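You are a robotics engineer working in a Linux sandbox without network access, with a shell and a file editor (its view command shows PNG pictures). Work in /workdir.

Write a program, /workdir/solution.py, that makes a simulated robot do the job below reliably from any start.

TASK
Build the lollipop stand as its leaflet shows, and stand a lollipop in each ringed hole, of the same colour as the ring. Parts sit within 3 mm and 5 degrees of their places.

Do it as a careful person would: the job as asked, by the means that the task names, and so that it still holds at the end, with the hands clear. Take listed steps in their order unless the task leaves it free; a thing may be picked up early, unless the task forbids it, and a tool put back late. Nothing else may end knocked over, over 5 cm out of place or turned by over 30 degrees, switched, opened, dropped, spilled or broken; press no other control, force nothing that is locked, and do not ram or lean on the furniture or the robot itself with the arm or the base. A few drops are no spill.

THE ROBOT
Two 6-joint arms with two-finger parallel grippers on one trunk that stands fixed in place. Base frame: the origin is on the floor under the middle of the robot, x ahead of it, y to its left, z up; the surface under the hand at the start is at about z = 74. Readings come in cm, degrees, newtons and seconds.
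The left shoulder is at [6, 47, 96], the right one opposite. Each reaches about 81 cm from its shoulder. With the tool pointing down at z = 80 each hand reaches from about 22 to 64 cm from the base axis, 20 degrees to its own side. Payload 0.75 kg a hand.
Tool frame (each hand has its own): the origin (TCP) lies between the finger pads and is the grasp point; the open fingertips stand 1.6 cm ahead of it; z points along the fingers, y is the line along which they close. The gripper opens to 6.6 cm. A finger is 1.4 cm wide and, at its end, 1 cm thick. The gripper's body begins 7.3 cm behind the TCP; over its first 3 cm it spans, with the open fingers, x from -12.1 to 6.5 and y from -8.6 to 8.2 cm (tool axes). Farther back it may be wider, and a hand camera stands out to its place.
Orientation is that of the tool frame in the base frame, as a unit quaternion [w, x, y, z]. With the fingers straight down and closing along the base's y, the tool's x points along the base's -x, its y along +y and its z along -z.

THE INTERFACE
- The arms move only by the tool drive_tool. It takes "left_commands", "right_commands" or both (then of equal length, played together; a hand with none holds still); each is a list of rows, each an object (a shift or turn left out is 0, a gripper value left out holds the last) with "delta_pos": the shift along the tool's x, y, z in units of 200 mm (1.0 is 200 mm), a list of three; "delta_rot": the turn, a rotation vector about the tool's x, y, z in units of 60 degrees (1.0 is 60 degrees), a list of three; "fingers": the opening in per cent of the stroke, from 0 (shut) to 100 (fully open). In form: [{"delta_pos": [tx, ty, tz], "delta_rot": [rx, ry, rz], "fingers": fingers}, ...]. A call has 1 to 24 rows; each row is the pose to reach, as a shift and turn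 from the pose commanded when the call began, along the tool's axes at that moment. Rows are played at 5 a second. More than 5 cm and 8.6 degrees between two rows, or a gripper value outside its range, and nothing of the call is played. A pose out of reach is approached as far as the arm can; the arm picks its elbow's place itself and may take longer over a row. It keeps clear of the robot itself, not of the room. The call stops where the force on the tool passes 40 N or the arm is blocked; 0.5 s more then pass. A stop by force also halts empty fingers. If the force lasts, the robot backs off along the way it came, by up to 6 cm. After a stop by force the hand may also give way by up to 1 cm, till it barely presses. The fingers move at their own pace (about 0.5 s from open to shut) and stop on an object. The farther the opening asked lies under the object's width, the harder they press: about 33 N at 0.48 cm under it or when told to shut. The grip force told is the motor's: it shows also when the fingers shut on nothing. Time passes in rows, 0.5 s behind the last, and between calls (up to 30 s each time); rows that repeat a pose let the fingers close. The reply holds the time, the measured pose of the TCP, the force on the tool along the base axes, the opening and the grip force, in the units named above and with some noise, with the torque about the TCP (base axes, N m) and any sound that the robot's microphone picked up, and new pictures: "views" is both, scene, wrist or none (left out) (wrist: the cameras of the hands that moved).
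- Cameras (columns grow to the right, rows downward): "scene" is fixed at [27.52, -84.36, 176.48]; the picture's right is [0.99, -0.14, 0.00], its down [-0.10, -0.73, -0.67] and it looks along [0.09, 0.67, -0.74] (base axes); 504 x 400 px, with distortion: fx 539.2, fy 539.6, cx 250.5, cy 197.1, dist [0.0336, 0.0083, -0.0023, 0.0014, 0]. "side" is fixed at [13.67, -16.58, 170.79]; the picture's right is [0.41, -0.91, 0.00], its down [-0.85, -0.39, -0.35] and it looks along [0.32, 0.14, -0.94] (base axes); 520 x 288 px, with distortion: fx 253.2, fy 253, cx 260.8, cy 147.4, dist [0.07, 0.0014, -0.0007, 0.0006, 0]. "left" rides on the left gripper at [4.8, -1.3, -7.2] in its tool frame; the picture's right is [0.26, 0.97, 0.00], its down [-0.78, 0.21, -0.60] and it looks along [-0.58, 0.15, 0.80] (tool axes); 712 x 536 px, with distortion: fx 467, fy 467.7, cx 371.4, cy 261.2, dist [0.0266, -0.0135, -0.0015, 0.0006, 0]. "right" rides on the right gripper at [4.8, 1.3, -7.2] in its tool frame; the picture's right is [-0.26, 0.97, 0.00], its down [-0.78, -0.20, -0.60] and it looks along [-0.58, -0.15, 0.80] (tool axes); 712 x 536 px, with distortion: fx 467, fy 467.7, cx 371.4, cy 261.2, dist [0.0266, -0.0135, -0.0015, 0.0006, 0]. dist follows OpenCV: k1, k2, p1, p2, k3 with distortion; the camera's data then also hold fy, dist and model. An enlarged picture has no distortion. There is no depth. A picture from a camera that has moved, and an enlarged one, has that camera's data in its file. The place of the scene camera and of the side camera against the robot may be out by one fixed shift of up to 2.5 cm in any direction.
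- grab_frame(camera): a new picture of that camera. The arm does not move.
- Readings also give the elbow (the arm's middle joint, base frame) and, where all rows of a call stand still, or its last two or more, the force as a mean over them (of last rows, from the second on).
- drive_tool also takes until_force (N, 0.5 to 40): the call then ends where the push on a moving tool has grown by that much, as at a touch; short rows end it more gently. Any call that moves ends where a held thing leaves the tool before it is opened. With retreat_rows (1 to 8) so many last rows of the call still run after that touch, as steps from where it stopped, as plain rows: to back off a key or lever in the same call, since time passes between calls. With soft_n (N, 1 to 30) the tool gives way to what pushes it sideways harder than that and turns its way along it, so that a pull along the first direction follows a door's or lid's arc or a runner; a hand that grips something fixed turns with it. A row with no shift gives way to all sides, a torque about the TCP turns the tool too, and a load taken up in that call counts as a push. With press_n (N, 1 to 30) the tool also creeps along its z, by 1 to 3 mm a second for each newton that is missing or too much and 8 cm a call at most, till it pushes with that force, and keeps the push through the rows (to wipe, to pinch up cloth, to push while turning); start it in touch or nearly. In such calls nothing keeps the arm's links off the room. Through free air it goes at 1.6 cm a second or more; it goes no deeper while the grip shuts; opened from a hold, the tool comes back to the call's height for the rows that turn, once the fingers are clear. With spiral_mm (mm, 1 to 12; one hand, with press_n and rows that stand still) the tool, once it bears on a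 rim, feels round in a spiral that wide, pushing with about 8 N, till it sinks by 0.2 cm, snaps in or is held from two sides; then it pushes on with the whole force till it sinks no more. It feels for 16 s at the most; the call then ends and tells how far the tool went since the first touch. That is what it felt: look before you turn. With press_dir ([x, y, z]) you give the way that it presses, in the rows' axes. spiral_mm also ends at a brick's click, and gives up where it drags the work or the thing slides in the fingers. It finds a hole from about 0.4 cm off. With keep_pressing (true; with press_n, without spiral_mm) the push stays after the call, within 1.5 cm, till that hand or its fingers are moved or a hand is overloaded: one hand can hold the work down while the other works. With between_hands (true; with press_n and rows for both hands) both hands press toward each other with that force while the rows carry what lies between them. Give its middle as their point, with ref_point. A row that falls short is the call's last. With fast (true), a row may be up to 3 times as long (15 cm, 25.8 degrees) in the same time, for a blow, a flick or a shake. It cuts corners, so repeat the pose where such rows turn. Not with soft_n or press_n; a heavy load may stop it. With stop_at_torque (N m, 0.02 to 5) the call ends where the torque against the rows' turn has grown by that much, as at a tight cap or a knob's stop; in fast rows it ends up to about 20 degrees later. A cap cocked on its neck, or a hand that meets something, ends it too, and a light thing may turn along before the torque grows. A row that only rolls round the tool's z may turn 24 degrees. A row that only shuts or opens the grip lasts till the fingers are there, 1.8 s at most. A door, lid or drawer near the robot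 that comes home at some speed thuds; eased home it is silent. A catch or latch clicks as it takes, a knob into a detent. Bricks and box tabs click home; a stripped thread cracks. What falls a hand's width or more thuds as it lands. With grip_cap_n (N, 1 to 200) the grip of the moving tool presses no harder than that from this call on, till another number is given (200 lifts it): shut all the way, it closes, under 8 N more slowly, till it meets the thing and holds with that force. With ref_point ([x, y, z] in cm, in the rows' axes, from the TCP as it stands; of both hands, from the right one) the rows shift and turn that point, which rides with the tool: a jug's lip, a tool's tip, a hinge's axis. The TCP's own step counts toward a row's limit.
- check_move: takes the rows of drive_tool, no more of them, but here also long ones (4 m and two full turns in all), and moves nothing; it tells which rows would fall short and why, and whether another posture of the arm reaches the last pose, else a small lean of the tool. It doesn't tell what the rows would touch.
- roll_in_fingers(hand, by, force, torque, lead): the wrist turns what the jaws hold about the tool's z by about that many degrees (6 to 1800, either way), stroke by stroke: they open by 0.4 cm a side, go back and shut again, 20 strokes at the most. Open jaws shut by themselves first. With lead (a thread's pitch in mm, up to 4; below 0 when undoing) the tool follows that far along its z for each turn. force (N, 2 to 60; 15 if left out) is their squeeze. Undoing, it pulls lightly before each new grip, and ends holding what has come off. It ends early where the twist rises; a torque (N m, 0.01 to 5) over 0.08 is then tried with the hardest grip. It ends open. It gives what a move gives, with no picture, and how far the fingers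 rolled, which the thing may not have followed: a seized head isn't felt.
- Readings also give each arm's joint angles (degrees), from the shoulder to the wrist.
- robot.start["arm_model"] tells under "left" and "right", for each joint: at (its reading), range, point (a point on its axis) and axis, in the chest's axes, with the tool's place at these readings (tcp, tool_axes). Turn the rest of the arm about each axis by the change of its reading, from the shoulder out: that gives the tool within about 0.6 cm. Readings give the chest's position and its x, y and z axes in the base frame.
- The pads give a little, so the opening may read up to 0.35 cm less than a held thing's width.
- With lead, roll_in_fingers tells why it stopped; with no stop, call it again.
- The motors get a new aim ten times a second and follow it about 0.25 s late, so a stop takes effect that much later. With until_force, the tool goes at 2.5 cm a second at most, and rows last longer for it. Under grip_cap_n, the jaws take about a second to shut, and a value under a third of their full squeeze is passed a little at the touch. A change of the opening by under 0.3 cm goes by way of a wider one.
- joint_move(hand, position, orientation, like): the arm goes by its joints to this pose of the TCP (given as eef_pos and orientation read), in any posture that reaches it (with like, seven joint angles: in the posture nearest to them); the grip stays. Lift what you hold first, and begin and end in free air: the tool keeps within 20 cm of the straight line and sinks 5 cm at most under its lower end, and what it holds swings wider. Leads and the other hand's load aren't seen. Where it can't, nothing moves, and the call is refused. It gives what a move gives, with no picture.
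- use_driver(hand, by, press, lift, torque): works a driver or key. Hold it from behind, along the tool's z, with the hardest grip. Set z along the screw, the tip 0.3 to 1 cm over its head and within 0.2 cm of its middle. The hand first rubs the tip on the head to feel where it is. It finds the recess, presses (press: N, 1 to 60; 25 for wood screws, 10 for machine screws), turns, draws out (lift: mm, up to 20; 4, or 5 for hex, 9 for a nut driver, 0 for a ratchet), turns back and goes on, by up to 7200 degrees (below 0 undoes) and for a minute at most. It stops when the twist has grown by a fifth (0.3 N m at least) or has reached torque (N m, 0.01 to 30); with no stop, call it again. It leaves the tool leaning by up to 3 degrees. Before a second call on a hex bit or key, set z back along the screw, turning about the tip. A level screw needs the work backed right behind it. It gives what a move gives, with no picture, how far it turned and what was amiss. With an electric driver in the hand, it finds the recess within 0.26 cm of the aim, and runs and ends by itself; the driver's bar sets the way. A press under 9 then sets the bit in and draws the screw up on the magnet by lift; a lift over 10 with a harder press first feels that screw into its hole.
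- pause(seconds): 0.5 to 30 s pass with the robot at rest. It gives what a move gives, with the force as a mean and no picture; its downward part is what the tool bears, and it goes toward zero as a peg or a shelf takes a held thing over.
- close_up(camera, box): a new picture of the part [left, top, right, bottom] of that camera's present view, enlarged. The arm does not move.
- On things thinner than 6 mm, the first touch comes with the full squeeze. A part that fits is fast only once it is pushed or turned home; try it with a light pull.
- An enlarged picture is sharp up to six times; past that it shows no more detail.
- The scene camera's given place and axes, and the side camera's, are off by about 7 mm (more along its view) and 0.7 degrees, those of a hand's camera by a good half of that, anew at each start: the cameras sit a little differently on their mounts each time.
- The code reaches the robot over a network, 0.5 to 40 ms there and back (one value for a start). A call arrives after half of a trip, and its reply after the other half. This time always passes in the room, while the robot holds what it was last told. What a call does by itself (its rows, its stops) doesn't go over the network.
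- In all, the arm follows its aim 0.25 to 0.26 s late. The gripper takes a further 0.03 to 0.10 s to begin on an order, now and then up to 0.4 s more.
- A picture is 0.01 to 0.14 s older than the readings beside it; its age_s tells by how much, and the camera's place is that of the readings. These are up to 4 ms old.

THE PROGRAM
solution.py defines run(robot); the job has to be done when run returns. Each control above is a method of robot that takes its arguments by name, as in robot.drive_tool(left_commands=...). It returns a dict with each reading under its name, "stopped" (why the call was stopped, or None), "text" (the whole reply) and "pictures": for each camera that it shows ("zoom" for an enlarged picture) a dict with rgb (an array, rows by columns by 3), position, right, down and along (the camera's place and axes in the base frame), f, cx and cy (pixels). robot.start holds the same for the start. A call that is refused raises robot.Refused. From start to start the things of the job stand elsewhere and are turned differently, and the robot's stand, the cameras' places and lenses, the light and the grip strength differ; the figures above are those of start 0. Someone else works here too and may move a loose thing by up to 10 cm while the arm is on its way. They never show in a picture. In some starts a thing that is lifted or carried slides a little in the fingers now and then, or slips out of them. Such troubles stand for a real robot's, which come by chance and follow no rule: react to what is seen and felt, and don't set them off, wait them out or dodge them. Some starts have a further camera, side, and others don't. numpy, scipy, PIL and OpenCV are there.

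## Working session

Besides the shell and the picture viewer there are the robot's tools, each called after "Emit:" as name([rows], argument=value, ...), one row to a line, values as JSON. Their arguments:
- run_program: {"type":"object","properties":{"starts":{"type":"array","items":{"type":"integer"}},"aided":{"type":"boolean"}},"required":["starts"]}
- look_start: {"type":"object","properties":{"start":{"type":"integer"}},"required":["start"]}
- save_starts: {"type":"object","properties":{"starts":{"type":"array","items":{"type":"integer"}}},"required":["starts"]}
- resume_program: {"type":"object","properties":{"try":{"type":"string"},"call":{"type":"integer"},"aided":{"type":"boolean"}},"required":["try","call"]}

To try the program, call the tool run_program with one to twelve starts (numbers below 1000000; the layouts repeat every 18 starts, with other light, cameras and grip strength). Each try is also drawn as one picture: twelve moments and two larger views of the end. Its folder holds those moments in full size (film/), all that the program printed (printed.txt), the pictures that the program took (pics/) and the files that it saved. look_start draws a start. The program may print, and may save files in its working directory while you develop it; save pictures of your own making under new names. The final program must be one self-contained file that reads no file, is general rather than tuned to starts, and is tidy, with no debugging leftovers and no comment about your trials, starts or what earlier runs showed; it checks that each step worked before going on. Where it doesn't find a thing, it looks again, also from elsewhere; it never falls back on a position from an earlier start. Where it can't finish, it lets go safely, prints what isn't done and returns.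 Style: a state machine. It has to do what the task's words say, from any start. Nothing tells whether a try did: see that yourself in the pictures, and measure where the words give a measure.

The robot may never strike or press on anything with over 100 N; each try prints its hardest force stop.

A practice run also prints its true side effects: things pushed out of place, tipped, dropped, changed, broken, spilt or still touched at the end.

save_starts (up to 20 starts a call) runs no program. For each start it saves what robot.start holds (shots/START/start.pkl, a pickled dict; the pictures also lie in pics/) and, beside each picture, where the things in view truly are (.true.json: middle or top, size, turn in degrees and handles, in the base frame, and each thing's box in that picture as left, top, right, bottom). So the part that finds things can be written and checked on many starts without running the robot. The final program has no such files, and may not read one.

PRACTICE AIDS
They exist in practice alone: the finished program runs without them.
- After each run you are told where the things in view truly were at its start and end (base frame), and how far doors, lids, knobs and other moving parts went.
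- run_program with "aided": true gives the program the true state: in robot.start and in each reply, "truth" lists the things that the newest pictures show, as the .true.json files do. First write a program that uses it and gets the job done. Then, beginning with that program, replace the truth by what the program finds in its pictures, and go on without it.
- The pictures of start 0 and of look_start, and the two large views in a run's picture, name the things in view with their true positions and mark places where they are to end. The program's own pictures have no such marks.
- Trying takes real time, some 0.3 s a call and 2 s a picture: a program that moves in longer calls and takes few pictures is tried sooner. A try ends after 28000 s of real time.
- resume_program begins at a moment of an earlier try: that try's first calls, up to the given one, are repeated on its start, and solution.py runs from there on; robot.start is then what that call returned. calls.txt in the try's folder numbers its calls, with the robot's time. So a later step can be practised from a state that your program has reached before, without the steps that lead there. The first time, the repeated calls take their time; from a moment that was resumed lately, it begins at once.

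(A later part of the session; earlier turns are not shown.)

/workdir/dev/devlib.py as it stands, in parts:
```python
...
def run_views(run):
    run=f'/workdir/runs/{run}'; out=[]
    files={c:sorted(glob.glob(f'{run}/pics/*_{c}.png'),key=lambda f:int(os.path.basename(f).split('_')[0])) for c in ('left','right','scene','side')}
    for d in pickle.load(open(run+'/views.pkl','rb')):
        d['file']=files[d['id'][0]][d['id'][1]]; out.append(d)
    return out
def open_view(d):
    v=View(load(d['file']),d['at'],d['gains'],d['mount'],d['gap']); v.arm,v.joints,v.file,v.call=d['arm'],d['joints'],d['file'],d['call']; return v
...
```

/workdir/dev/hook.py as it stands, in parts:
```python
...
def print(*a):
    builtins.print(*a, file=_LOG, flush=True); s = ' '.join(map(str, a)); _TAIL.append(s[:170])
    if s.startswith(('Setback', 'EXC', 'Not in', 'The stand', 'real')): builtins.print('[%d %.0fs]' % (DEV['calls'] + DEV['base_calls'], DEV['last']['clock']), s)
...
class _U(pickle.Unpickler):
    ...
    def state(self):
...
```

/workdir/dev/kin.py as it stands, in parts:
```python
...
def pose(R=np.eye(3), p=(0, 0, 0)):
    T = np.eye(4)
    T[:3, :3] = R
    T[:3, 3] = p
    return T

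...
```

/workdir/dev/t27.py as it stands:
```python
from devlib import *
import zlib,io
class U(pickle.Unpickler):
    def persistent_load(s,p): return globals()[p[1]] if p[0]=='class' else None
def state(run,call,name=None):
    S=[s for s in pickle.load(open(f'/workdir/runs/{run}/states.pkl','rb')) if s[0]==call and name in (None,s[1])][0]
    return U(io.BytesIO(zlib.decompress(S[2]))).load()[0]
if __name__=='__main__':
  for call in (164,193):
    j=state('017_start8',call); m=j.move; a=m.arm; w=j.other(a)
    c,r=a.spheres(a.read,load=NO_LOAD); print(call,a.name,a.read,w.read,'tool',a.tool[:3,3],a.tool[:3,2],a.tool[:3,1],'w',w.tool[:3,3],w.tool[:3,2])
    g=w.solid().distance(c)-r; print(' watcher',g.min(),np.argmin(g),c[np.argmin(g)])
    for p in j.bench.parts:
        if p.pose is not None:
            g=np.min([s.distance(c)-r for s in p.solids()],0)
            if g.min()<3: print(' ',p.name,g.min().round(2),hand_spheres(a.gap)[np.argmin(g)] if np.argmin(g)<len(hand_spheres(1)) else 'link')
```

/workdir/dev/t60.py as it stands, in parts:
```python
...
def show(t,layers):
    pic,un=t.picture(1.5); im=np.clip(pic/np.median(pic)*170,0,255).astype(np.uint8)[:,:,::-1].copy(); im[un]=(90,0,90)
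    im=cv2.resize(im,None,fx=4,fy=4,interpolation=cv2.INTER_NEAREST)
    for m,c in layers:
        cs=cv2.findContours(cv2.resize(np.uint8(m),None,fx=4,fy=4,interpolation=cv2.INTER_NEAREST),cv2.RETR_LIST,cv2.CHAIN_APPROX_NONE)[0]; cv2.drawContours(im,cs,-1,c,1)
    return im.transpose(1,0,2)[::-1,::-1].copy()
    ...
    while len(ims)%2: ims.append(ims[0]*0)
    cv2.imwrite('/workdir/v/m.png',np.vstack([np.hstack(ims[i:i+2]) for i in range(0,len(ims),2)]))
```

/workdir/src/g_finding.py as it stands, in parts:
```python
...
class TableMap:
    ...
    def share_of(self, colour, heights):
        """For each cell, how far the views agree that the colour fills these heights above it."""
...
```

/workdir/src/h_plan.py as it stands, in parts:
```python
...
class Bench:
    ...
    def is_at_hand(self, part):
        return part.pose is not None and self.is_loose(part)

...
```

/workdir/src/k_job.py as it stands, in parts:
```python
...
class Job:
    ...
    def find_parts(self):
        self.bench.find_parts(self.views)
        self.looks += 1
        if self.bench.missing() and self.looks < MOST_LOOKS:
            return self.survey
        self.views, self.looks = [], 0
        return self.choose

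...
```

Emit:
run_program(starts=[118,119,120,122,123,124])

```text
start 118: the program ran to its end; ended at 716 s after 301 calls; force stops 0; side effects: none; picture: runs/031_start118/film.png
truly, at the start (base frame, cm): stand post middle [51.8, -26.5, 79.5], turned -83.0 degrees; stand post middle [52.7, -33.4, 79.5], turned -83.0 degrees; stand shelf middle [38.6, -15.1, 74.9], turned 87.0 degrees; lollipop sign middle [61.4, -28.8, 80.7], turned -83.0 degrees; purple lollipop middle [65.0, 23.6, 74.9], turned -130.0 degrees; blue lollipop middle [36.9, 23.6, 74.9], turned -27.0 degrees; pink lollipop middle [42.5, 9.5, 74.9], turned -72.0 degrees; red lollipop middle [50.4, 29.2, 74.9], turned 158.0 degrees; yellow lollipop middle [62.9, -14.5, 74.9], turned -120.0 degrees; green lollipop middle [41.6, 4.8, 74.9], turned -13.0 degrees; orange lollipop middle [62.1, 29.9, 74.9], turned -96.0 degrees; green toffee middle [42.3, -69.0, 75.2], turned 99.0 degrees; purple toffee middle [41.5, -62.7, 75.2], turned 168.0 degrees; green toffee middle [43.5, -58.1, 75.2], turned -106.0 degrees; purple toffee middle [50.3, -67.7, 75.2], turned -83.0 degrees; brown lollipop middle [48.4, 14.7, 78.8], turned -129.0 degrees
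truly, at the end (base frame, cm): stand post middle [55.3, -12.1, 80.1], turned -14.0 degrees; stand post middle [55.3, 5.1, 80.1], turned -36.0 degrees; stand shelf middle [55.2, -3.5, 84.5], turned -90.0 degrees; lollipop sign middle [56.6, -3.5, 90.1], turned -90.0 degrees; purple lollipop middle [54.1, 1.4, 88.4], turned 92.0 degrees; blue lollipop middle [54.7, -3.3, 88.4], turned 82.0 degrees; pink lollipop middle [54.1, -8.5, 88.4], turned 69.0 degrees; red lollipop middle [48.0, 4.2, 79.2], turned 77.0 degrees; yellow lollipop middle [48.2, -1.0, 79.2], turned 84.0 degrees; green lollipop middle [48.3, -5.9, 79.2], turned 88.0 degrees; orange lollipop middle [47.9, -10.9, 79.2], turned 58.0 degrees; green toffee middle [42.1, -53.1, 75.2], turned 77.0 degrees; purple toffee middle [42.0, -48.0, 75.2], turned 172.0 degrees; green toffee middle [43.5, -58.1, 75.2], turned -106.0 degrees; folded orange t-shirt middle [52.0, 44.5, 77.1], turned -89.0 degrees; green toffee middle [43.5, -42.5, 75.2], turned -89.0 degrees
[301 716s] The stand is built and filled.
filled 11
[301 716s] real 552 s, cpu 46 s

start 119: the program ran to its end; ended at 927 s after 379 calls; force stops 0; side effects: none; picture: runs/031_start119/film.png
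truly, at the start (base frame, cm): stand post middle [47.8, -25.3, 79.5], turned -92.0 degrees; stand post middle [47.6, -32.3, 79.5], turned -92.0 degrees; stand shelf middle [35.4, -14.2, 74.9], turned -92.0 degrees; lollipop sign middle [57.0, -29.0, 80.7], turned -92.0 degrees; purple lollipop middle [45.2, 28.1, 74.9], turned -78.0 degrees; blue lollipop middle [68.9, 21.0, 74.9], turned 73.0 degrees; pink lollipop middle [33.2, 9.0, 74.9], turned -178.0 degrees; red lollipop middle [58.2, -12.2, 74.9], turned -47.0 degrees; yellow lollipop middle [36.5, 21.3, 74.9], turned 72.0 degrees; green lollipop middle [31.7, 23.5, 74.9], turned -110.0 degrees; orange lollipop middle [58.0, -5.2, 74.9], turned 103.0 degrees; brown lollipop middle [43.4, 9.7, 78.8], turned -129.0 degrees; lollipop holder middle [46.8, 13.0, 75.0], turned -90.0 degrees; stand base middle [46.8, -8.5, 75.3], turned -90.0 degrees; folded orange t-shirt middle [47.0, 39.5, 77.1], turned -89.0 degrees; folded orange t-shirt middle [47.3, 40.0, 75.0], turned -91.0 degrees
truly, at the end (base frame, cm): stand post middle [50.3, 0.1, 80.1], turned -18.0 degrees; stand post middle [50.3, -17.1, 80.1], turned -162.0 degrees; stand shelf middle [50.2, -8.4, 84.5], turned -90.0 degrees; lollipop sign middle [51.8, -8.4, 90.1], turned -90.0 degrees; purple lollipop middle [49.3, -3.2, 88.4], turned -25.0 degrees; blue lollipop middle [49.3, -8.8, 88.4], turned 93.0 degrees; pink lollipop middle [49.5, -13.8, 88.4], turned 56.0 degrees; red lollipop middle [43.3, -1.1, 79.2], turned 89.0 degrees; yellow lollipop middle [43.3, -6.1, 79.2], turned 55.0 degrees; green lollipop middle [43.3, -11.1, 79.2], turned -90.0 degrees; orange lollipop middle [43.3, -16.0, 79.2], turned 148.0 degrees; purple toffee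 middle [37.0, -53.0, 75.2], turned 172.0 degrees; green toffee middle [38.5, -47.5, 75.2], turned -89.0 degrees; green toffee middle [37.1, -58.1, 75.2], turned 77.0 degrees; green toffee middle [44.5, -53.7, 75.2], turned -96.0 degrees; purple toffee middle [46.4, -49.0, 75.2], turned -11.0 degrees
[281 688s] Setback: the green lollipop is not where it was.
[379 927s] The stand is built and filled.
filled 11
[379 927s] real 718 s, cpu 67 s

start 120: the program ran to its end; ended at 670 s after 290 calls; force stops 0; side effects: none; picture: runs/031_start120/film.png
truly, at the start (base frame, cm): stand post middle [41.1, -16.9, 79.5], turned -123.0 degrees; stand post middle [37.3, -22.8, 79.5], turned -123.0 degrees; stand shelf middle [31.6, 0.0, 74.9], turned -94.0 degrees; lollipop sign middle [47.0, -24.8, 80.7], turned -123.0 degrees; purple lollipop middle [31.5, 21.5, 74.9], turned -142.0 degrees; blue lollipop middle [57.0, 33.0, 74.9], turned -50.0 degrees; pink lollipop middle [34.6, 31.4, 74.9], turned -77.0 degrees; red lollipop middle [42.4, 33.1, 74.9], turned 72.0 degrees; yellow lollipop middle [69.1, 29.3, 74.9], turned 118.0 degrees; green lollipop middle [57.7, -1.5, 74.9], turned -142.0 degrees; orange lollipop middle [31.0, 15.4, 74.9], turned -138.0 degrees; stand base middle [46.8, 1.5, 75.3], turned -90.0 degrees; brown lollipop middle [43.4, 19.7, 78.8], turned -129.0 degrees; lollipop holder middle [46.8, 23.0, 75.0], turned -90.0 degrees; parts holder middle [43.0, -22.3, 75.0], turned -123.0 degrees; folded orange t-shirt middle [47.0, 49.5, 77.1], turned -89.0 degrees
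truly, at the end (base frame, cm): stand post middle [50.3, 10.1, 80.1], turned -79.0 degrees; stand post middle [50.3, -7.1, 80.1], turned -67.0 degrees; stand shelf middle [50.3, 1.5, 84.5], turned -90.0 degrees; lollipop sign middle [52.0, 1.4, 90.1], turned -90.0 degrees; purple lollipop middle [49.2, 6.4, 88.4], turned 71.0 degrees; blue lollipop middle [49.8, 1.3, 88.4], turned 88.0 degrees; pink lollipop middle [49.9, -3.5, 88.4], turned 67.0 degrees; red lollipop middle [43.3, 8.9, 79.2], turned 83.0 degrees; yellow lollipop middle [43.3, 3.9, 79.2], turned 61.0 degrees; green lollipop middle [43.3, -1.0, 79.2], turned 108.0 degrees; orange lollipop middle [42.9, -5.9, 79.2], turned 61.0 degrees; folded orange t-shirt middle [47.0, 49.5, 77.1], turned -89.0 degrees; green toffee middle [38.5, -53.1, 75.2], turned -106.0 degrees; purple toffee middle [37.0, -43.0, 75.2], turned 172.0 degrees; purple toffee middle [44.9, -48.9, 75.2], turned 134.0 degrees; folded orange t-shirt middle [47.3, 49.9, 75.0], turned -91.0 degrees
[290 670s] The stand is built and filled.
filled 11
[290 670s] real 540 s, cpu 47 s

start 122: the program ran to its end; ended at 808 s after 332 calls; force stops 0; side effects: none; picture: runs/031_start122/film.png
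truly, at the start (base frame, cm): stand post middle [40.3, -27.0, 79.5], turned -109.0 degrees; stand post middle [37.9, -33.6, 79.5], turned -109.0 degrees; stand shelf middle [30.3, -9.5, 74.9], turned -90.0 degrees; lollipop sign middle [47.8, -33.3, 80.7], turned -109.0 degrees; purple lollipop middle [46.8, 20.4, 74.9], turned 113.0 degrees; blue lollipop middle [37.1, -3.1, 74.9], turned -24.0 degrees; pink lollipop middle [58.6, 0.1, 74.9], turned -175.0 degrees; red lollipop middle [71.6, 18.6, 74.9], turned -158.0 degrees; yellow lollipop middle [42.9, 24.1, 74.9], turned -92.0 degrees; green lollipop middle [30.7, 9.8, 74.9], turned 178.0 degrees; orange lollipop middle [58.4, -4.6, 74.9], turned 71.0 degrees; brown lollipop middle [43.4, 9.7, 78.8], turned -129.0 degrees; parts holder middle [43.4, -31.7, 75.0], turned -109.0 degrees; stand base middle [46.8, -8.5, 75.3], turned -90.0 degrees; lollipop holder middle [46.8, 13.0, 75.0], turned -90.0 degrees; green toffee middle [38.5, -47.5, 75.2], turned -89.0 degrees
truly, at the end (base frame, cm): stand post middle [50.3, 0.1, 80.1], turned -17.0 degrees; stand post middle [50.3, -17.1, 80.1], turned 147.0 degrees; stand shelf middle [50.2, -8.5, 84.5], turned -90.0 degrees; lollipop sign middle [51.9, -8.4, 90.1], turned -90.0 degrees; purple lollipop middle [49.2, -3.7, 88.4], turned 125.0 degrees; blue lollipop middle [49.1, -8.5, 88.4], turned 91.0 degrees; pink lollipop middle [49.6, -13.8, 88.4], turned 68.0 degrees; red lollipop middle [43.3, -1.0, 79.2], turned 63.0 degrees; yellow lollipop middle [43.2, -5.9, 79.2], turned 59.0 degrees; green lollipop middle [43.3, -10.9, 79.2], turned 64.0 degrees; orange lollipop middle [43.0, -16.0, 79.2], turned 91.0 degrees; purple toffee middle [37.0,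 -53.0, 75.2], turned 172.0 degrees; green toffee middle [38.5, -47.5, 75.2], turned -89.0 degrees; green toffee middle [37.1, -58.1, 75.2], turned 77.0 degrees; green toffee middle [44.5, -53.7, 75.2], turned -96.0 degrees; folded orange t-shirt middle [47.0, 39.5, 77.1], turned -89.0 degrees
[332 808s] The stand is built and filled.
filled 11
[332 808s] real 636 s, cpu 53 s

start 123: the program ran to its end; ended at 793 s after 326 calls; force stops 0; side effects: none; picture: runs/031_start123/film.png
truly, at the start (base frame, cm): stand post middle [43.8, -29.1, 79.5], turned -82.0 degrees; stand post middle [44.8, -36.1, 79.5], turned -82.0 degrees; stand shelf middle [34.1, -18.8, 74.9], turned 77.0 degrees; lollipop sign middle [53.5, -31.3, 80.7], turned -82.0 degrees; purple lollipop middle [52.9, 22.9, 74.9], turned 115.0 degrees; blue lollipop middle [33.2, 0.9, 74.9], turned -27.0 degrees; pink lollipop middle [34.8, 22.6, 74.9], turned -105.0 degrees; red lollipop middle [41.3, 23.3, 74.9], turned 76.0 degrees; yellow lollipop middle [58.3, -12.0, 74.9], turned 144.0 degrees; green lollipop middle [65.3, 17.8, 74.9], turned 142.0 degrees; orange lollipop middle [30.7, 20.6, 74.9], turned -93.0 degrees; stand base middle [46.8, -8.5, 75.3], turned -90.0 degrees; brown lollipop middle [43.4, 9.7, 78.8], turned -129.0 degrees; lollipop holder middle [46.8, 13.0, 75.0], turned -90.0 degrees; parts holder middle [48.8, -32.0, 75.0], turned -82.0 degrees; folded orange t-shirt middle [47.0, 39.5, 77.1], turned -89.0 degrees
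truly, at the end (base frame, cm): stand post middle [50.3, 0.1, 80.1], turned -14.0 degrees; stand post middle [50.3, -17.1, 80.1], turned 178.0 degrees; stand shelf middle [50.3, -8.5, 84.5], turned -90.0 degrees; lollipop sign middle [51.5, -8.5, 90.1], turned -90.0 degrees; purple lollipop middle [49.2, -3.3, 88.4], turned 75.0 degrees; blue lollipop middle [49.5, -8.8, 88.4], turned 91.0 degrees; pink lollipop middle [49.6, -13.8, 88.4], turned 91.0 degrees; red lollipop middle [43.2, -0.9, 79.2], turned 81.0 degrees; yellow lollipop middle [42.9, -6.0, 79.2], turned 91.0 degrees; green lollipop middle [43.1, -11.0, 79.2], turned 60.0 degrees; orange lollipop middle [43.0, -15.8, 79.2], turned 51.0 degrees; purple toffee middle [37.0, -53.0, 75.2], turned 172.0 degrees; green toffee middle [38.5, -47.5, 75.2], turned -89.0 degrees; green toffee middle [37.1, -58.1, 75.2], turned 77.0 degrees; green toffee middle [44.5, -53.7, 75.2], turned -96.0 degrees; folded orange t-shirt middle [47.0, 39.5, 77.1], turned -89.0 degrees
[285 677s] Setback: the sign is not where it was.
[326 793s] The stand is built and filled.
filled 11
[326 793s] real 638 s, cpu 55 s

start 124: the program ran to its end; ended at 757 s after 312 calls; force stops 0; side effects: none; picture: runs/031_start124/film.png
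truly, at the start (base frame, cm): stand post middle [42.8, -26.9, 79.5], turned -98.0 degrees; stand post middle [41.9, -33.9, 79.5], turned -98.0 degrees; stand shelf middle [32.8, -11.0, 74.9], turned -96.0 degrees; lollipop sign middle [51.5, -31.7, 80.7], turned -98.0 degrees; purple lollipop middle [59.2, -6.9, 75.0], turned -90.0 degrees; blue lollipop middle [31.3, 21.2, 74.9], turned -45.0 degrees; pink lollipop middle [45.3, 24.4, 74.9], turned -160.0 degrees; red lollipop middle [31.4, 7.2, 74.9], turned -33.0 degrees; yellow lollipop middle [52.6, 24.2, 74.9], turned -146.0 degrees; green lollipop middle [58.7, -16.2, 74.9], turned 162.0 degrees; orange lollipop middle [66.0, 22.7, 74.9], turned -142.0 degrees; brown lollipop middle [43.4, 9.7, 78.8], turned -129.0 degrees; lollipop holder middle [46.8, 13.0, 75.0], turned -90.0 degrees; stand base middle [46.8, -8.5, 75.3], turned -90.0 degrees; folded orange t-shirt middle [47.0, 39.5, 77.1], turned -89.0 degrees; folded orange t-shirt middle [47.3, 39.9, 75.0], turned -91.0 degrees
truly, at the end (base frame, cm): stand post middle [50.3, -17.1, 80.1], turned 32.0 degrees; stand post middle [50.3, 0.1, 80.1], turned -124.0 degrees; stand shelf middle [50.3, -8.5, 84.5], turned -90.0 degrees; lollipop sign middle [52.0, -8.4, 90.1], turned -90.0 degrees; purple lollipop middle [49.1, -3.5, 88.4], turned 86.0 degrees; blue lollipop middle [49.4, -8.9, 88.4], turned 73.0 degrees; pink lollipop middle [49.8, -13.5, 88.4], turned 72.0 degrees; red lollipop middle [43.2, -1.0, 79.2], turned 74.0 degrees; yellow lollipop middle [43.3, -5.8, 79.2], turned 81.0 degrees; green lollipop middle [43.3, -11.0, 79.2], turned 69.0 degrees; orange lollipop middle [43.3, -16.2, 79.2], turned 49.0 degrees; purple toffee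 middle [37.0, -53.0, 75.2], turned 172.0 degrees; green toffee middle [38.5, -47.5, 75.2], turned -89.0 degrees; green toffee middle [37.1, -58.1, 75.2], turned 77.0 degrees; green toffee middle [44.5, -53.7, 75.2], turned -96.0 degrees; folded orange t-shirt middle [47.0, 39.5, 77.1], turned -89.0 degrees
[312 757s] The stand is built and filled.
filled 11
[312 757s] real 608 s, cpu 52 s
```

```bash
cd /workdir; cat > dev/brief.sh <<'E'
#!/bin/sh
# brief.sh RUN... : one line for each move
for r in "$@"; do echo "== $r"; awk '/^\[/ && /approach/ {gsub(/ lollipop|array|np.float64/,""); printf "\n%s", $0; next} /Setback|EXC|lean|swept/ {printf " | %s", $0; next} /^\[/ && /line_up|survey|regain|inspect/ {printf " %s", $3}' runs/$r/log.txt | tr -s ' ' | cut -c1-230; echo; done
E
chmod +x dev/brief.sh; dev/brief.sh 030_start121 030_start125
```

```text
== 030_start121

[35 84s] approach ('yellow', 'left', 9.7, ([35.05, 27.4 ]), 'h0')
[46 118s] approach ('purple', 'left', 9.5, ([57.55, 4.14]), 'nudge-2.3') | swept [-0.17 -2.11 -0.06] F [-2.1, 3.1, 2.2]
[51 131s] approach ('purple', 'left', 11.2, ([55.08, 25.12]), 'h0')
[52 133s] approach ('purple', 'left', 12.4, ([55.08, 25.12]), 'h2')
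[61 149s] approach ('post', 'right', 0.6, 'seat', 'h0') line_up
[83 202s] approach ('post', 'right', 0.6, 'seat', 'h0') line_up
[103 244s] approach ('shelf', 'right', 1.0, 'seat', 'h0') line_up
[124 287s] approach ('sign', 'right', 0.7, 'seat', 'h0') line_up
[144 332s] approach ('pink', 'right', 1.5, 'seat', 'h0') line_up
[161 369s] approach ('blue', 'left', 2.8, 'seat', 'h0') line_up
[181 411s] approach ('purple', 'left', 0.6, 'seat', 'h0') line_up
[197 447s] approach ('orange', 'left', 3.7, 'seat', 'h0') line_up
[217 496s] approach ('green', 'left', 6.8, ([35.44, -7.6 ]), 'h0')
[229 525s] approach ('green', 'right', 0.6, 'seat', 'h0') line_up
[250 574s] approach ('yellow', 'left', 1.0, 'seat', 'h0') line_up
[269 614s] approach ('red', 'left', 2.4, 'seat', 'h0') line_up inspect | lean [np.float64(4.4279441126858075)]
[293 675s] approach ('sign', 'right', 0.1, ([52.38, -8.35]), 'straighten-2.0') inspect | lean [np.float64(4.4279441126858075), np.float64(-1.320050118119724)]

== 030_start125

[35 92s] approach ('pink', 'right', 7.9, ([ 32.57, -24.6 ]), 'h0')
[47 129s] approach ('purple', 'left', 8.9, ([54.89, 25.48]), 'h0')
[58 153s] approach ('green', 'right', 10.0, ([ 32.6, -32.1]), 'h3')
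[72 186s] approach ('orange', 'left', 6.5, ([57.84, 13.32]), 'nudge-3.5') | swept [ 0.11 -3.25 -0.09] F [-4.3, 2.4, 2.6]
[78 203s] approach ('post', 'right', 0.6, 'seat', 'h0') line_up
[103 260s] approach ('post', 'right', 0.6, 'seat', 'h0') line_up
[123 302s] approach ('shelf', 'right', 1.0, 'seat', 'h0') line_up
[148 362s] approach ('sign', 'right', 0.7, 'seat', 'h0') line_up
[167 401s] approach ('pink', 'right', 0.5, 'seat', 'h0') line_up
[186 446s] approach ('blue', 'left', 6.5, ([35. , -4.59]), 'h0')
[197 472s] approach ('blue', 'right', 0.5, 'seat', 'h0') line_up
[216 518s] approach ('purple', 'left', 0.7, 'seat', 'h0') line_up
[233 556s] approach ('orange', 'left', 7.0, ([35.01, -7.09]), 'h0')
[244 582s] approach ('orange', 'right', 0.6, 'seat', 'h0') line_up
[263 630s] approach ('green', 'right', 0.6, 'seat', 'h0') line_up
[281 672s] approach ('yellow', 'left', 1.4, 'seat', 'h0') line_up
[301 716s] approach ('red', 'left', 6.0, ([32.48, 0.4 ]), 'h0')
[310 738s] approach ('red', 'left', 0.6, 'seat', 'h0') line_up inspect | lean [np.float64(4.438681490094638)]
[332 786s] approach ('sign', 'right', 0.1, ([52.04, -7.98]), 'straighten-2.0') inspect | lean [np.float64(4.438681490094638), np.float64(-1.979396780121732)]
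```

```bash
cd /workdir; dev/brief.sh 031_start119 031_start123 | tail -32; grep -h " lean" runs/031*/log.txt; grep -B6 -A12 Setback runs/031_start119/log.txt | cut -c1-260;  grep -B6 -A16 Setback runs/031_start123/log.txt | cut -c1-260
```

```text
[164 422s] approach ('sign', 'right', 0.6, 'seat', 'h0') line_up
[187 473s] approach ('pink', 'left', 5.1, 'seat', 'h1')
[190 484s] approach ('pink', 'left', 9.0, ([34.48, -5.05]), 'h1')
[201 504s] approach ('pink', 'right', 0.5, 'seat', 'h0') line_up
[221 553s] approach ('blue', 'right', 0.5, 'seat', 'h0') line_up
[236 584s] approach ('purple', 'left', 5.3, 'seat', 'h1') line_up
[258 635s] approach ('orange', 'right', 0.7, 'seat', 'h0') line_up
[277 676s] approach ('green', 'left', 1.4, 'seat', 'h0') | Setback: the green lollipop is not where it was. survey
[301 732s] approach ('green', 'left', 6.1, ([32.05, -2.56]), 'h0')
[311 757s] approach ('green', 'right', 0.6, 'seat', 'h0') line_up
[333 808s] approach ('yellow', 'left', 0.6, 'seat', 'h0') line_up
[354 856s] approach ('red', 'right', 0.9, 'seat', 'h0') line_up inspect | lean [np.float64(0.5844956524423992)]

== 031_start123

[36 96s] approach ('green', 'left', 11.2, ([62.11, 32.71]), 'h0')
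[46 128s] approach ('yellow', 'right', 7.4, ([ 37.52, -37.43]), 'h0')
[57 155s] approach ('post', 'right', 0.6, 'seat', 'h0') line_up
[80 208s] approach ('post', 'right', 0.6, 'seat', 'h0') line_up
[103 260s] approach ('shelf', 'right', 0.8, 'seat', 'h0') line_up
[125 311s] approach ('sign', 'right', 0.7, 'seat', 'h0') line_up
[145 354s] approach ('pink', 'left', 8.6, ([32.35, -7.46]), 'h0')
[156 380s] approach ('pink', 'right', 0.5, 'seat', 'h0') line_up
[173 419s] approach ('blue', 'right', 0.5, 'seat', 'h0') line_up
[188 450s] approach ('purple', 'left', 0.7, 'seat', 'h0') line_up
[207 492s] approach ('orange', 'left', 2.1, 'seat', 'h0') line_up
[225 532s] approach ('green', 'left', 1.1, 'seat', 'h0') line_up
[242 570s] approach ('yellow', 'right', 0.6, 'seat', 'h0') line_up
[258 606s] approach ('red', 'left', 2.1, 'seat', 'h0') line_up inspect | lean [np.float64(3.5357745206735984)]
[282 663s] approach ('sign', 'right', 0.1, ([51.88, -8.37]), 'straighten-2.0') | Setback: the sign is not where it was. survey inspect | lean [np.float64(3.5357745206735984), np.float64(3.81379139784859)]
[311 745s] approach ('sign', 'right', 0.2, ([51.87, -8.37]), 'straighten-2.0') inspect | lean [np.float64(3.5357745206735984), np.float64(3.81379139784859), np.float64(-2.3416552450155876)]

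     lean [np.float64(4.008161349416909)]
     lean [np.float64(4.008161349416909), np.float64(-0.7530877395735729)]
     lean [np.float64(0.5844956524423992)]
     lean [np.float64(4.325334417059352)]
     lean [np.float64(4.325334417059352), np.float64(2.131930688387996)]
     lean [np.float64(4.320995366442531)]
     lean [np.float64(4.320995366442531), np.float64(-2.3732756435628772)]
     lean [np.float64(4.320995366442531), np.float64(-2.3732756435628772), np.float64(1.4769604877222662)]
     lean [np.float64(3.5357745206735984)]
     lean [np.float64(3.5357745206735984), np.float64(3.81379139784859)]
     lean [np.float64(3.5357745206735984), np.float64(3.81379139784859), np.float64(-2.3416552450155876)]
     lean [np.float64(4.3243933880893906)]
     lean [np.float64(4.3243933880893906), np.float64(2.735439072634577)]
     lean [np.float64(4.3243933880893906), np.float64(2.735439072634577), np.float64(2.122566044939873)]
     home? orange lollipop [ 0.03  0.   -0.4 ] 2.248009309652325
[277 676s] choose 
[277 676s] approach ('green lollipop', 'left', 1.4, 'seat', 'h0')
     fit106 green lollipop turn [0. 0. 0.] move [0. 0. 0.] head 0/48
     fit107 green lollipop turn [0. 0. 0.] move [0. 0. 0.] head 0/48
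     fit108 green lollipop turn [0. 0. 0.] move [0. 0. 0.] head 0/48
Setback: the green lollipop is not where it was.
[281 688s] recover 
[283 690s] survey 
     home? sign [-0.17  0.13  0.05 -0.12  0.12  0.01] 0.9732237170985936
     home? pink lollipop [-0.05  0.03  0.1 ] 5.502158628739356
     home? blue lollipop [-0.09  0.08 -0.07] 4.5317980386481285
     home? purple lollipop [-0.11  0.14  0.02] 4.003593167800812
     home? orange lollipop [ 0.01  0.03 -0.33] 1.7229557311969415
[301 732s] find_parts 
    green [33.2 32.  75.4]; yellow [54.5 24.8 75.4]; red [ 29.4 -35.2  75.3]; brown [ 68.1 -15.7  82.4]
[301 732s] choose 
[301 732s] approach ('green lollipop', 'left', 6.1, array([32.05, -2.56]), 'h0')
     fit109 green lollipop turn [ 2.  6. -0.] move [ 0.12  0.04 -0.02] head 26/38 stick 40/40 tip 6/6
     home? red lollipop [-0.06  0.07 -0.43] 1.4837865151421845
     fit120 sign turn [0.2 3.5 0.2] move [-0.07  0.01 -0.01] foot 69/71 side 110/118 tab 9/16 top 149/150
     lean [np.float64(3.5357745206735984)]
[282 663s] approach ('sign', 'right', 0.1, array([51.88, -8.37]), 'straighten-2.0')
     fit121 sign turn [ 0.2 -0.7  0.1] move [-0.03  0.   -0.04] foot 11/24 side 55/60 tab 6/28 top 16/16
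     fit122 sign turn [-0.  -0.2 -0.2] move [-0.02  0.01 -0.  ] foot 0/24 side 7/46 tab 0/28 top 30/30
Setback: the sign is not where it was.
[285 677s] recover 
[287 679s] survey 
     home? sign [ 0.01  0.02 -0.12  0.03  0.02 -0.13] 3.693587193571369
     home? pink lollipop [-0.   -0.   -0.05] 5.2363521141162845
     home? blue lollipop [ 0.01  0.01 -0.18] 4.987263812825147
     home? purple lollipop [-0.04  0.07 -0.17] 5.5448119761890595
     home? orange lollipop [-0.01  0.06 -0.51] 3.9085154400624065
     home? green lollipop [-0.01  0.03 -0.56] 0.4232177130604325
     home? yellow lollipop [-0.01 -0.   -0.6 ] 2.6981205928610428
     home? red lollipop [ 0.01  0.   -0.28] 0.8413366426495499
[304 720s] find_parts 
    brown [43.2  9.9 81.7]
[304 720s] choose 
[304 720s] inspect 
     fit123 base turn [-0.  -0.  -0.2] move [0.22 0.04 0.  ] green 65/65 orange 65/65 red 65/65 rim 179/210 yellow 65/65
     fit124 base turn [-0.  -0.   0.1] move [-0.06  0.02 -0.  ] green 64/64 orange 65/65 red 64/64 rim 177/210 yellow 65/65
```

```bash
cd /workdir/dev; grep -h -A1 "find_parts" ../runs/0{25,29,30,31}*/log.txt | grep -o "brown.*" | sort | uniq -c | sort -rn | head -40; cat > t62.py <<'E'
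from t60 import *
dev_print=print
import t60,devlib
devlib.dev_print=print
run,c0,c1=sys.argv[1],int(sys.argv[2]),int(sys.argv[3])
j=state(run,c1,'choose'); V=[open_view(d) for d in run_views(run) if c0<d['call']<=c1]; b=j.bench
b.find_parts(V)
cv2.imwrite('/workdir/v/m.png',np.vstack([show(b.table,[]),cv2.resize(np.uint8(255*np.clip(b.table.share_of('brown',(8.1,)),0,1)),None,fx=4,fy=4).T[::-1,::-1][...,None].repeat(3,2)]))
print([(p.name,p.pose[:3,3]) for p in b.parts if b.is_at_hand(p)])
E
rm -f ../v/m.png; python3 t62.py 031_start119 283 301; sed -n 1,271p ../src/d_vision.py
```

```text
      2 brown [43.7  9.9 81.8]
      1 brown [69.5 -5.8 82.2]
      1 brown [64.4 -3.4 82.8]
      1 brown [47.9 14.7 81.9]
      1 brown [47.9 14.7 81.8]
      1 brown [46.2  8.2 81.9]
      1 brown [44.3 19.5 81.8]
      1 brown [44.   9.9 81.9]
      1 brown [43.9 14.6 81.9]
      1 brown [43.9 14.5 81.9]
      1 brown [43.9 10.  81.9]
      1 brown [43.5 20.1 81.9]
      1 brown [43.5 20.1 81.8]
      1 brown [43.5  9.7 81.8]
      1 brown [43.5  9.6 81.8]
      1 brown [43.4 10.2 81.9]
      1 brown [43.2  9.9 81.7]
      1 brown [43.2  9.8 81.9]
      1 brown [43.1 20.1 81.9]
      1 brown [43.1  9.9 81.9]
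      1 brown [43.1  9.7 81.8]
      1 brown [43.   9.7 81.8]
      1 brown [38.8 20.2 81.8]
      1 brown [38.8 20.1 81.8]
      1 brown [38.7 14.1 81.8]
      1 brown [38.7 14.  81.8]
      1 brown [38.2  9.1 81.8]
      1 brown [38.   9.2 81.8]
      1 brown [ 68.1 -15.7  82.4]
      ? green [33.29 31.9  75.35] [-0.09 -0.98 -0.15] 0.74 0.89 4
      ? green [33.45 31.12 76.56] [-0.08 -0.95 -0.32] 0.55 0.53 4
      ? yellow [54.51 24.78 75.35] [ 0.91  0.38 -0.15] 0.74 1.09 6
      ? red [ 29.42 -35.26  75.35] [ 0.04 -0.99 -0.15] 0.80 1.03 2
      ? red [ 29.14 -35.64  77.27] [ 0.08 -0.91 -0.41] 0.47 1.01 2
      ? red [48.9  -6.25 91.81] [ 0.  0. -1.] 0.49 0.54 2
      ? brown [37.7  44.62 77.74] [ 0.81 -0.34 -0.47] 0.51 0.29 2
      ? brown [ 68.08 -15.68  82.51] [ 0.  0. -1.] 0.47 0.54 2
[('green lollipop', array([33.24, 31.98, 75.39])), ('yellow lollipop', array([54.49, 24.78, 75.43])), ('red lollipop', array([ 29.42, -35.25,  75.34])), ('brown lollipop', array([ 68.06, -15.71,  82.43]))]


# ---------------------------------------------------------------- pictures

# hue, hue tolerance, and least and most saturation of each colour
TINTS = {
    'red': (-2, 15, 0.36, 2), 'orange': (25, 13, 0.44, 2), 'yellow': (49, 14, 0.36, 2),
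    'green': (120, 40, 0.18, 2), 'blue': (210, 24, 0.28, 2), 'purple': (263, 26, 0.24, 2),
    'pink': (-28, 18, 0.16, 2), 'brown': (18, 14, 0.22, 0.48), 'wood': (28, 16, 0.22, 0.62),
    'print': (22, 32, 0.40, 2),
}


def hue_saturation(rgb):
    a = rgb[..., 0] - (rgb[..., 1] + rgb[..., 2]) / 2
    b = (rgb[..., 1] - rgb[..., 2]) * 0.866
    return np.degrees(np.arctan2(b, a)), np.hypot(a, b) / (rgb.max(-1) + 12)


def likeness(hue, saturation, colour):
    """How much pixels look like a colour, from 0 to 1."""
    middle, tolerance, least, most = TINTS[colour]
    by_hue = np.clip(2.5 - 2 * np.abs(wrap(hue - middle)) / tolerance, 0, 1)
    return by_hue * np.clip(0.5 + np.minimum(1.5 * (saturation / least - 1), 8 * (most - saturation)), 0, 1)


def white_balance(rgb):
    """Channel gains that turn the bright, nearly colourless parts of a picture grey."""
    pixels = np.asarray(rgb, np.float32)[::4, ::4].reshape(-1, 3)
    level = pixels.mean(1)
    pixels = pixels[(level > 0.6 * np.percentile(level, 90)) & (pixels.max(1) < 250)]
    gains = np.ones(3, np.float32)
    for limit in (0.3, 0.15, 0.1):
        grey = pixels[hue_saturation(pixels * gains)[1] < limit]
        if len(grey) > 50:
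            gains = np.median(grey.mean(1, keepdims=True) / (grey + 1), axis=0).astype(np.float32)
    return gains / gains.mean()


def told_pose(picture):
    axes = np.column_stack([picture['right'], picture['down'], picture['along']])
    return pose(Rotation.from_matrix(axes).as_matrix(), picture['position'])


def finger_corners(side, gap):
    """Corners of one finger's hull in the tool frame."""
    sections = ((1.6, 0.5, 0.15, 0.3), (-3.6, 2.5, 0.5, 2.5), (-4.8, 3.0, 0.5, 2.5))
    return np.array([(sx * half, side * (gap / 2 + y), z)
                     for z, half, *ys in sections for y in ys for sx in (-1, 1)])


class View:
    """A picture with its lens and the camera's pose; a hand's view also knows where its fingers are."""

    def __init__(self, picture, at, gains=None, mount=None, gap=None):
        gains = white_balance(picture['rgb']) if gains is None else gains
        self.rgb = cv2.GaussianBlur(np.asarray(picture['rgb'], np.float32) * gains, (0, 0), 0.7)
        self.height, self.width = self.rgb.shape[:2]
        self.focal = np.array([picture['f'], picture.get('fy', picture['f'])])
        self.centre = np.array([picture['cx'], picture['cy']])
        self.dist = np.asarray(picture.get('dist', np.zeros(5)), float)
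        self.at, self.mount, self.gap = at, mount, gap
        self.arm = self.joints = self.tint = None
        self.clear = np.zeros((self.height, self.width), np.uint8)
        self.clear[3:-3, 3:-3] = 1
        if mount is not None:
            self.hide_fingers([apply(inv(mount), finger_corners(side, gap)) for side in (-1, 1)])

    def hide_fingers(self, hulls):
        """Hides the fingers: where they are expected, and what is as dark and grey as they are nearby."""
        def covered(shifts):
            mask = np.zeros_like(self.clear)
            for corners in hulls:
                pixels = self.pixels(corners[:, None] + shifts).reshape(-1, 2)
                cv2.fillConvexPoly(mask, cv2.convexHull(np.round(pixels).astype(np.int32)), 1)
            return mask > 0

        sure, near = covered(np.zeros(3)), covered(0.4 * np.r_[np.eye(3), -np.eye(3)])
        channels = cv2.split(self.rgb)
        most, least = np.max(channels, 0), np.min(channels, 0)
        alike = (most < 1.5 * np.median(most[sure]) + 8) & (least > 0.65 * most - 6)
        self.clear[cv2.dilate(np.uint8(sure | near & alike), np.ones((5, 5))) > 0] = 0

    def pixels(self, points):
        """Projects points given in the camera's frame."""
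        xy = np.clip(points[..., :2] / np.maximum(points[..., 2:], 0.2), -6, 6)
        x, y = xy[..., 0], xy[..., 1]
        k1, k2, p1, p2, k3 = self.dist
        r2 = np.minimum(x * x + y * y, 1.5)
        radial = 1 + r2 * (k1 + r2 * (k2 + r2 * k3))
        u = x * radial + 2 * p1 * x * y + p2 * (r2 + 2 * x * x)
        v = y * radial + 2 * p2 * x * y + p1 * (r2 + 2 * y * y)
        return np.stack([u, v], -1) * self.focal + self.centre

    def local(self, T):
        return inv(self.at) @ T

    def in_frame(self, frame):
        view = copy.copy(self)
        view.at = inv(frame) @ self.at
        return view

    def project(self, points):
        return self.pixels(apply(inv(self.at), points))

    def rays(self, pixels):
        K = np.array([[self.focal[0], 0, self.centre[0]], [0, self.focal[1], self.centre[1]], [0, 0, 1]])
        xy = cv2.undistortPoints(np.asarray(pixels, float).reshape(-1, 1, 2), K, self.dist).reshape(-1, 2)
        rays = np.column_stack([xy, np.ones(len(xy))]) @ self.at[:3, :3].T
        return (rays / np.linalg.norm(rays, axis=1, keepdims=True)).reshape(np.shape(pixels)[:-1] + (3,))

    def on_level(self, pixels, z):
        """Where the pixels' rays meet the level plane at height z."""
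        rays, eye = self.rays(pixels), self.at[:3, 3]
        return eye + rays * ((z - eye[2]) / np.minimum(rays[..., 2:], -0.02))

    def sample(self, pixels):
        """Colours at the pixels, and whether each is in plain view."""
        shape = pixels.shape[:-1]
        grid = pixels.reshape(shape[0], -1, 2).astype(np.float32)
        colours = cv2.remap(self.rgb, grid, None, cv2.INTER_LINEAR, borderMode=cv2.BORDER_REPLICATE)
        seen = cv2.remap(self.clear, grid, None, cv2.INTER_NEAREST)
        return colours.reshape(shape + (3,)), seen.reshape(shape) > 0

    def colours_at(self, points):
        """Colours of points in the room, and whether each is in plain view."""
        local = apply(inv(self.at), points)
        colours, seen = self.sample(self.pixels(local))
        return colours, seen & (local[..., 2] > 1)

    def shows(self, points, slant=90):
        return self.colours_at(points)[1] & (angle_between(self.at[:3, 3] - points, UP) < slant)

    def mask(self, colour):
        """The pixels of a colour, in a picture of half the size."""
        if self.tint is None:
            self.tint = hue_saturation(self.rgb[::2, ::2])
        return ((likeness(*self.tint, colour) > 0.5) & (self.clear[::2, ::2] > 0)).astype(np.uint8)


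# ---------------------------------------------------------------- fitting outlines to pictures

@dataclass
class Edge:
    """Points along a part of a thing's outline; the cue tells how its inner side looks."""
    name: str
    cue: str
    points: np.ndarray
    along: np.ndarray
    outward: np.ndarray

    def without(self, dropped):
        return Edge(self.name, self.cue, self.points[~dropped], self.along[~dropped], self.outward[~dropped])


def line_edge(name, cue, a, b, outward, count):
    a, b = np.asarray(a, float), np.asarray(b, float)
    points = a + (np.arange(count)[:, None] + 0.5) / count * (b - a)
    return Edge(name, cue, points, np.tile(unit(b - a), (count, 1)), np.tile(outward, (count, 1)))


def arc_edge(name, cue, centre, radius, count, axes=np.eye(3), span=(0, 360)):
    angles = np.radians(span[0] + (np.arange(count)[:, None] + 0.5) / count * (span[1] - span[0]))
    radial = np.cos(angles) * axes[:, 0] + np.sin(angles) * axes[:, 1]
    return Edge(name, cue, centre + radius * radial, np.cross(axes[:, 2], radial), radial)


def stands_out(inner, outer, cue):
    """How well two colours suit the two sides of an edge, up to 1. A 'plain' thing may be lighter or darker."""
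    if cue in TINTS:
        return likeness(*hue_saturation(inner), cue) - likeness(*hue_saturation(outer), cue)
    ratios = np.log((inner + 25) / (outer + 25))
    if cue == 'light':
        return np.minimum(4 * ratios.mean(-1), 1)
    plain = np.clip(3 - 10 * hue_saturation(inner)[1], 0, 1) * np.clip(inner.mean(-1) / 25 - 2, 0, 1)
    return plain * np.minimum(np.maximum(7 * ratios.max(-1), -4 * ratios.min(-1)), 1)


def seek_edge(view, T, edge, reach):
    """Looks for an edge across its projection: pixels found, their normals, and which were seen and found."""
    points = apply(T, edge.points)
    pixels = view.pixels(points)
    along = view.pixels(points + 0.01 * edge.along @ T[:3, :3].T) - pixels
    outward = view.pixels(points + 0.01 * edge.outward @ T[:3, :3].T) - pixels
    normals = along[:, ::-1] * [1, -1] / (np.linalg.norm(along, axis=1, keepdims=True) + 1e-9)
    normals *= np.where(np.sum(normals * outward, 1) < 0, -1, 1)[:, None]
    steps = np.arange(-round(2 * reach) - 6, round(2 * reach) + 7) / 2
    colours, clear = view.sample(pixels[:, None] + steps[:, None] * normals[:, None])
    offsets = steps[6:-6]
    drop = stands_out(colours[:, 3:-9], colours[:, 9:-3], edge.cue) * (clear[:, 3:-9] & clear[:, 9:-3])
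    best = np.argmax(drop * (1 - 0.4 * (offsets / reach) ** 2), 1)
    rows = np.arange(len(best))
    contrast = np.linalg.norm(colours[:, 2:] - colours[:, :-2], axis=2)
    near = best[:, None] + 5 + np.arange(-3, 4)
    peak = near[rows, np.argmax(contrast[rows[:, None], near], 1)]
    a, b, c = (contrast[rows, peak + k] for k in (-1, 0, 1))
    offset = steps[peak + 1] + 0.5 * np.clip(0.5 * (a - c) / np.minimum(a - 2 * b + c, -1e-6), -1, 1)
    seen = clear[:, len(steps) // 2] & (points[:, 2] > 1)
    return pixels + offset[:, None] * normals, normals, seen, seen & (drop[rows, best] > 0.22)


@dataclass
class Fit:
    """A fitted pose, its information matrix and, for each named edge, the points in all, seen and matched."""
    pose: np.ndarray
    information: np.ndarray
    counts: dict

    def total(self, names):
        rows = [row for name, row in self.counts.items() if not names or name in names]
        return np.sum(rows, axis=0) if rows else np.zeros(3)

    def seen(self, *names):
        return int(self.total(names)[1])

    def matched(self, *names):
        return int(self.total(names)[2])

    def share(self, *names):
        return self.matched(*names) / max(self.seen(*names), 1)


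NOT_FOUND = Fit(None, None, {})


def doubt(turn, move, about=np.eye(4)):
    """The covariance of a pose that may be out by `turn` and `move` in a frame that is given relative to it."""
    R, p = about[:3, :3], about[:3, 3]
    spreads = np.block([[R, np.zeros((3, 3))], [np.radians(np.cross(p, R.T).T), R]])
    spreads = spreads * np.r_[np.broadcast_to(turn, 3), np.broadcast_to(move, 3)]
    return spreads @ spreads.T


def fit_outline(outline, views, guess, covariance, reaches, slack=2.0, start=None):
    """Moves a thing from a guessed pose, as far as its covariance allows, onto its edges in the views.

    outline(eye) lists its edges as seen from a point; reaches are the search widths in pixels, round by round.
    """
    prior = np.linalg.inv(covariance)
    T, information, counts = guess if start is None else start, prior, {}
    for reach in reaches:
        finds = []
        for view in views:
            local = view.local(T)
            edges = [edge for edge in outline(inv(local)[:3, 3]) if len(edge.points)]
            if edges:
                names = np.concatenate([[edge.name] * len(edge.points) for edge in edges])
                points = np.concatenate([edge.points for edge in edges])
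                sought = map(np.concatenate, zip(*(seek_edge(view, local, edge, reach) for edge in edges)))
                finds.append((view, names, points, *sought))
        scale = max(0.5 * slack, reach / 4)
        for _ in range(4):
            information, tallies = prior.copy(), []
            pull = -prior @ to_twist(inv(guess) @ T)
            for view, names, points, pixels, normals, seen, found in finds:
                local = view.local(T)
                P = apply(local, points)
                miss = np.sum((view.pixels(P) - pixels) * normals, 1)
                n = normals * view.focal / P[:, 2:]
                n = np.column_stack([n, -np.sum(n * P[:, :2], 1) / P[:, 2]]) @ local[:3, :3]
                J = np.column_stack([np.radians(np.cross(points, n)), n])
                weights = found * 0.25 / (scale ** 2 + miss ** 2)
                information += J.T @ (J * weights[:, None])
                pull -= J.T @ (weights * miss)
                tallies.append((names, np.column_stack([np.ones(len(miss)), seen, found & (np.abs(miss) < slack)])))
            T = T @ from_twist(np.linalg.solve(information, pull))
        counts = {}
        for names, tally in tallies:
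            for name in set(names):
                counts[name] = counts.get(name, 0) + tally[names == name].sum(0)
    return Fit(T, information, counts)
```

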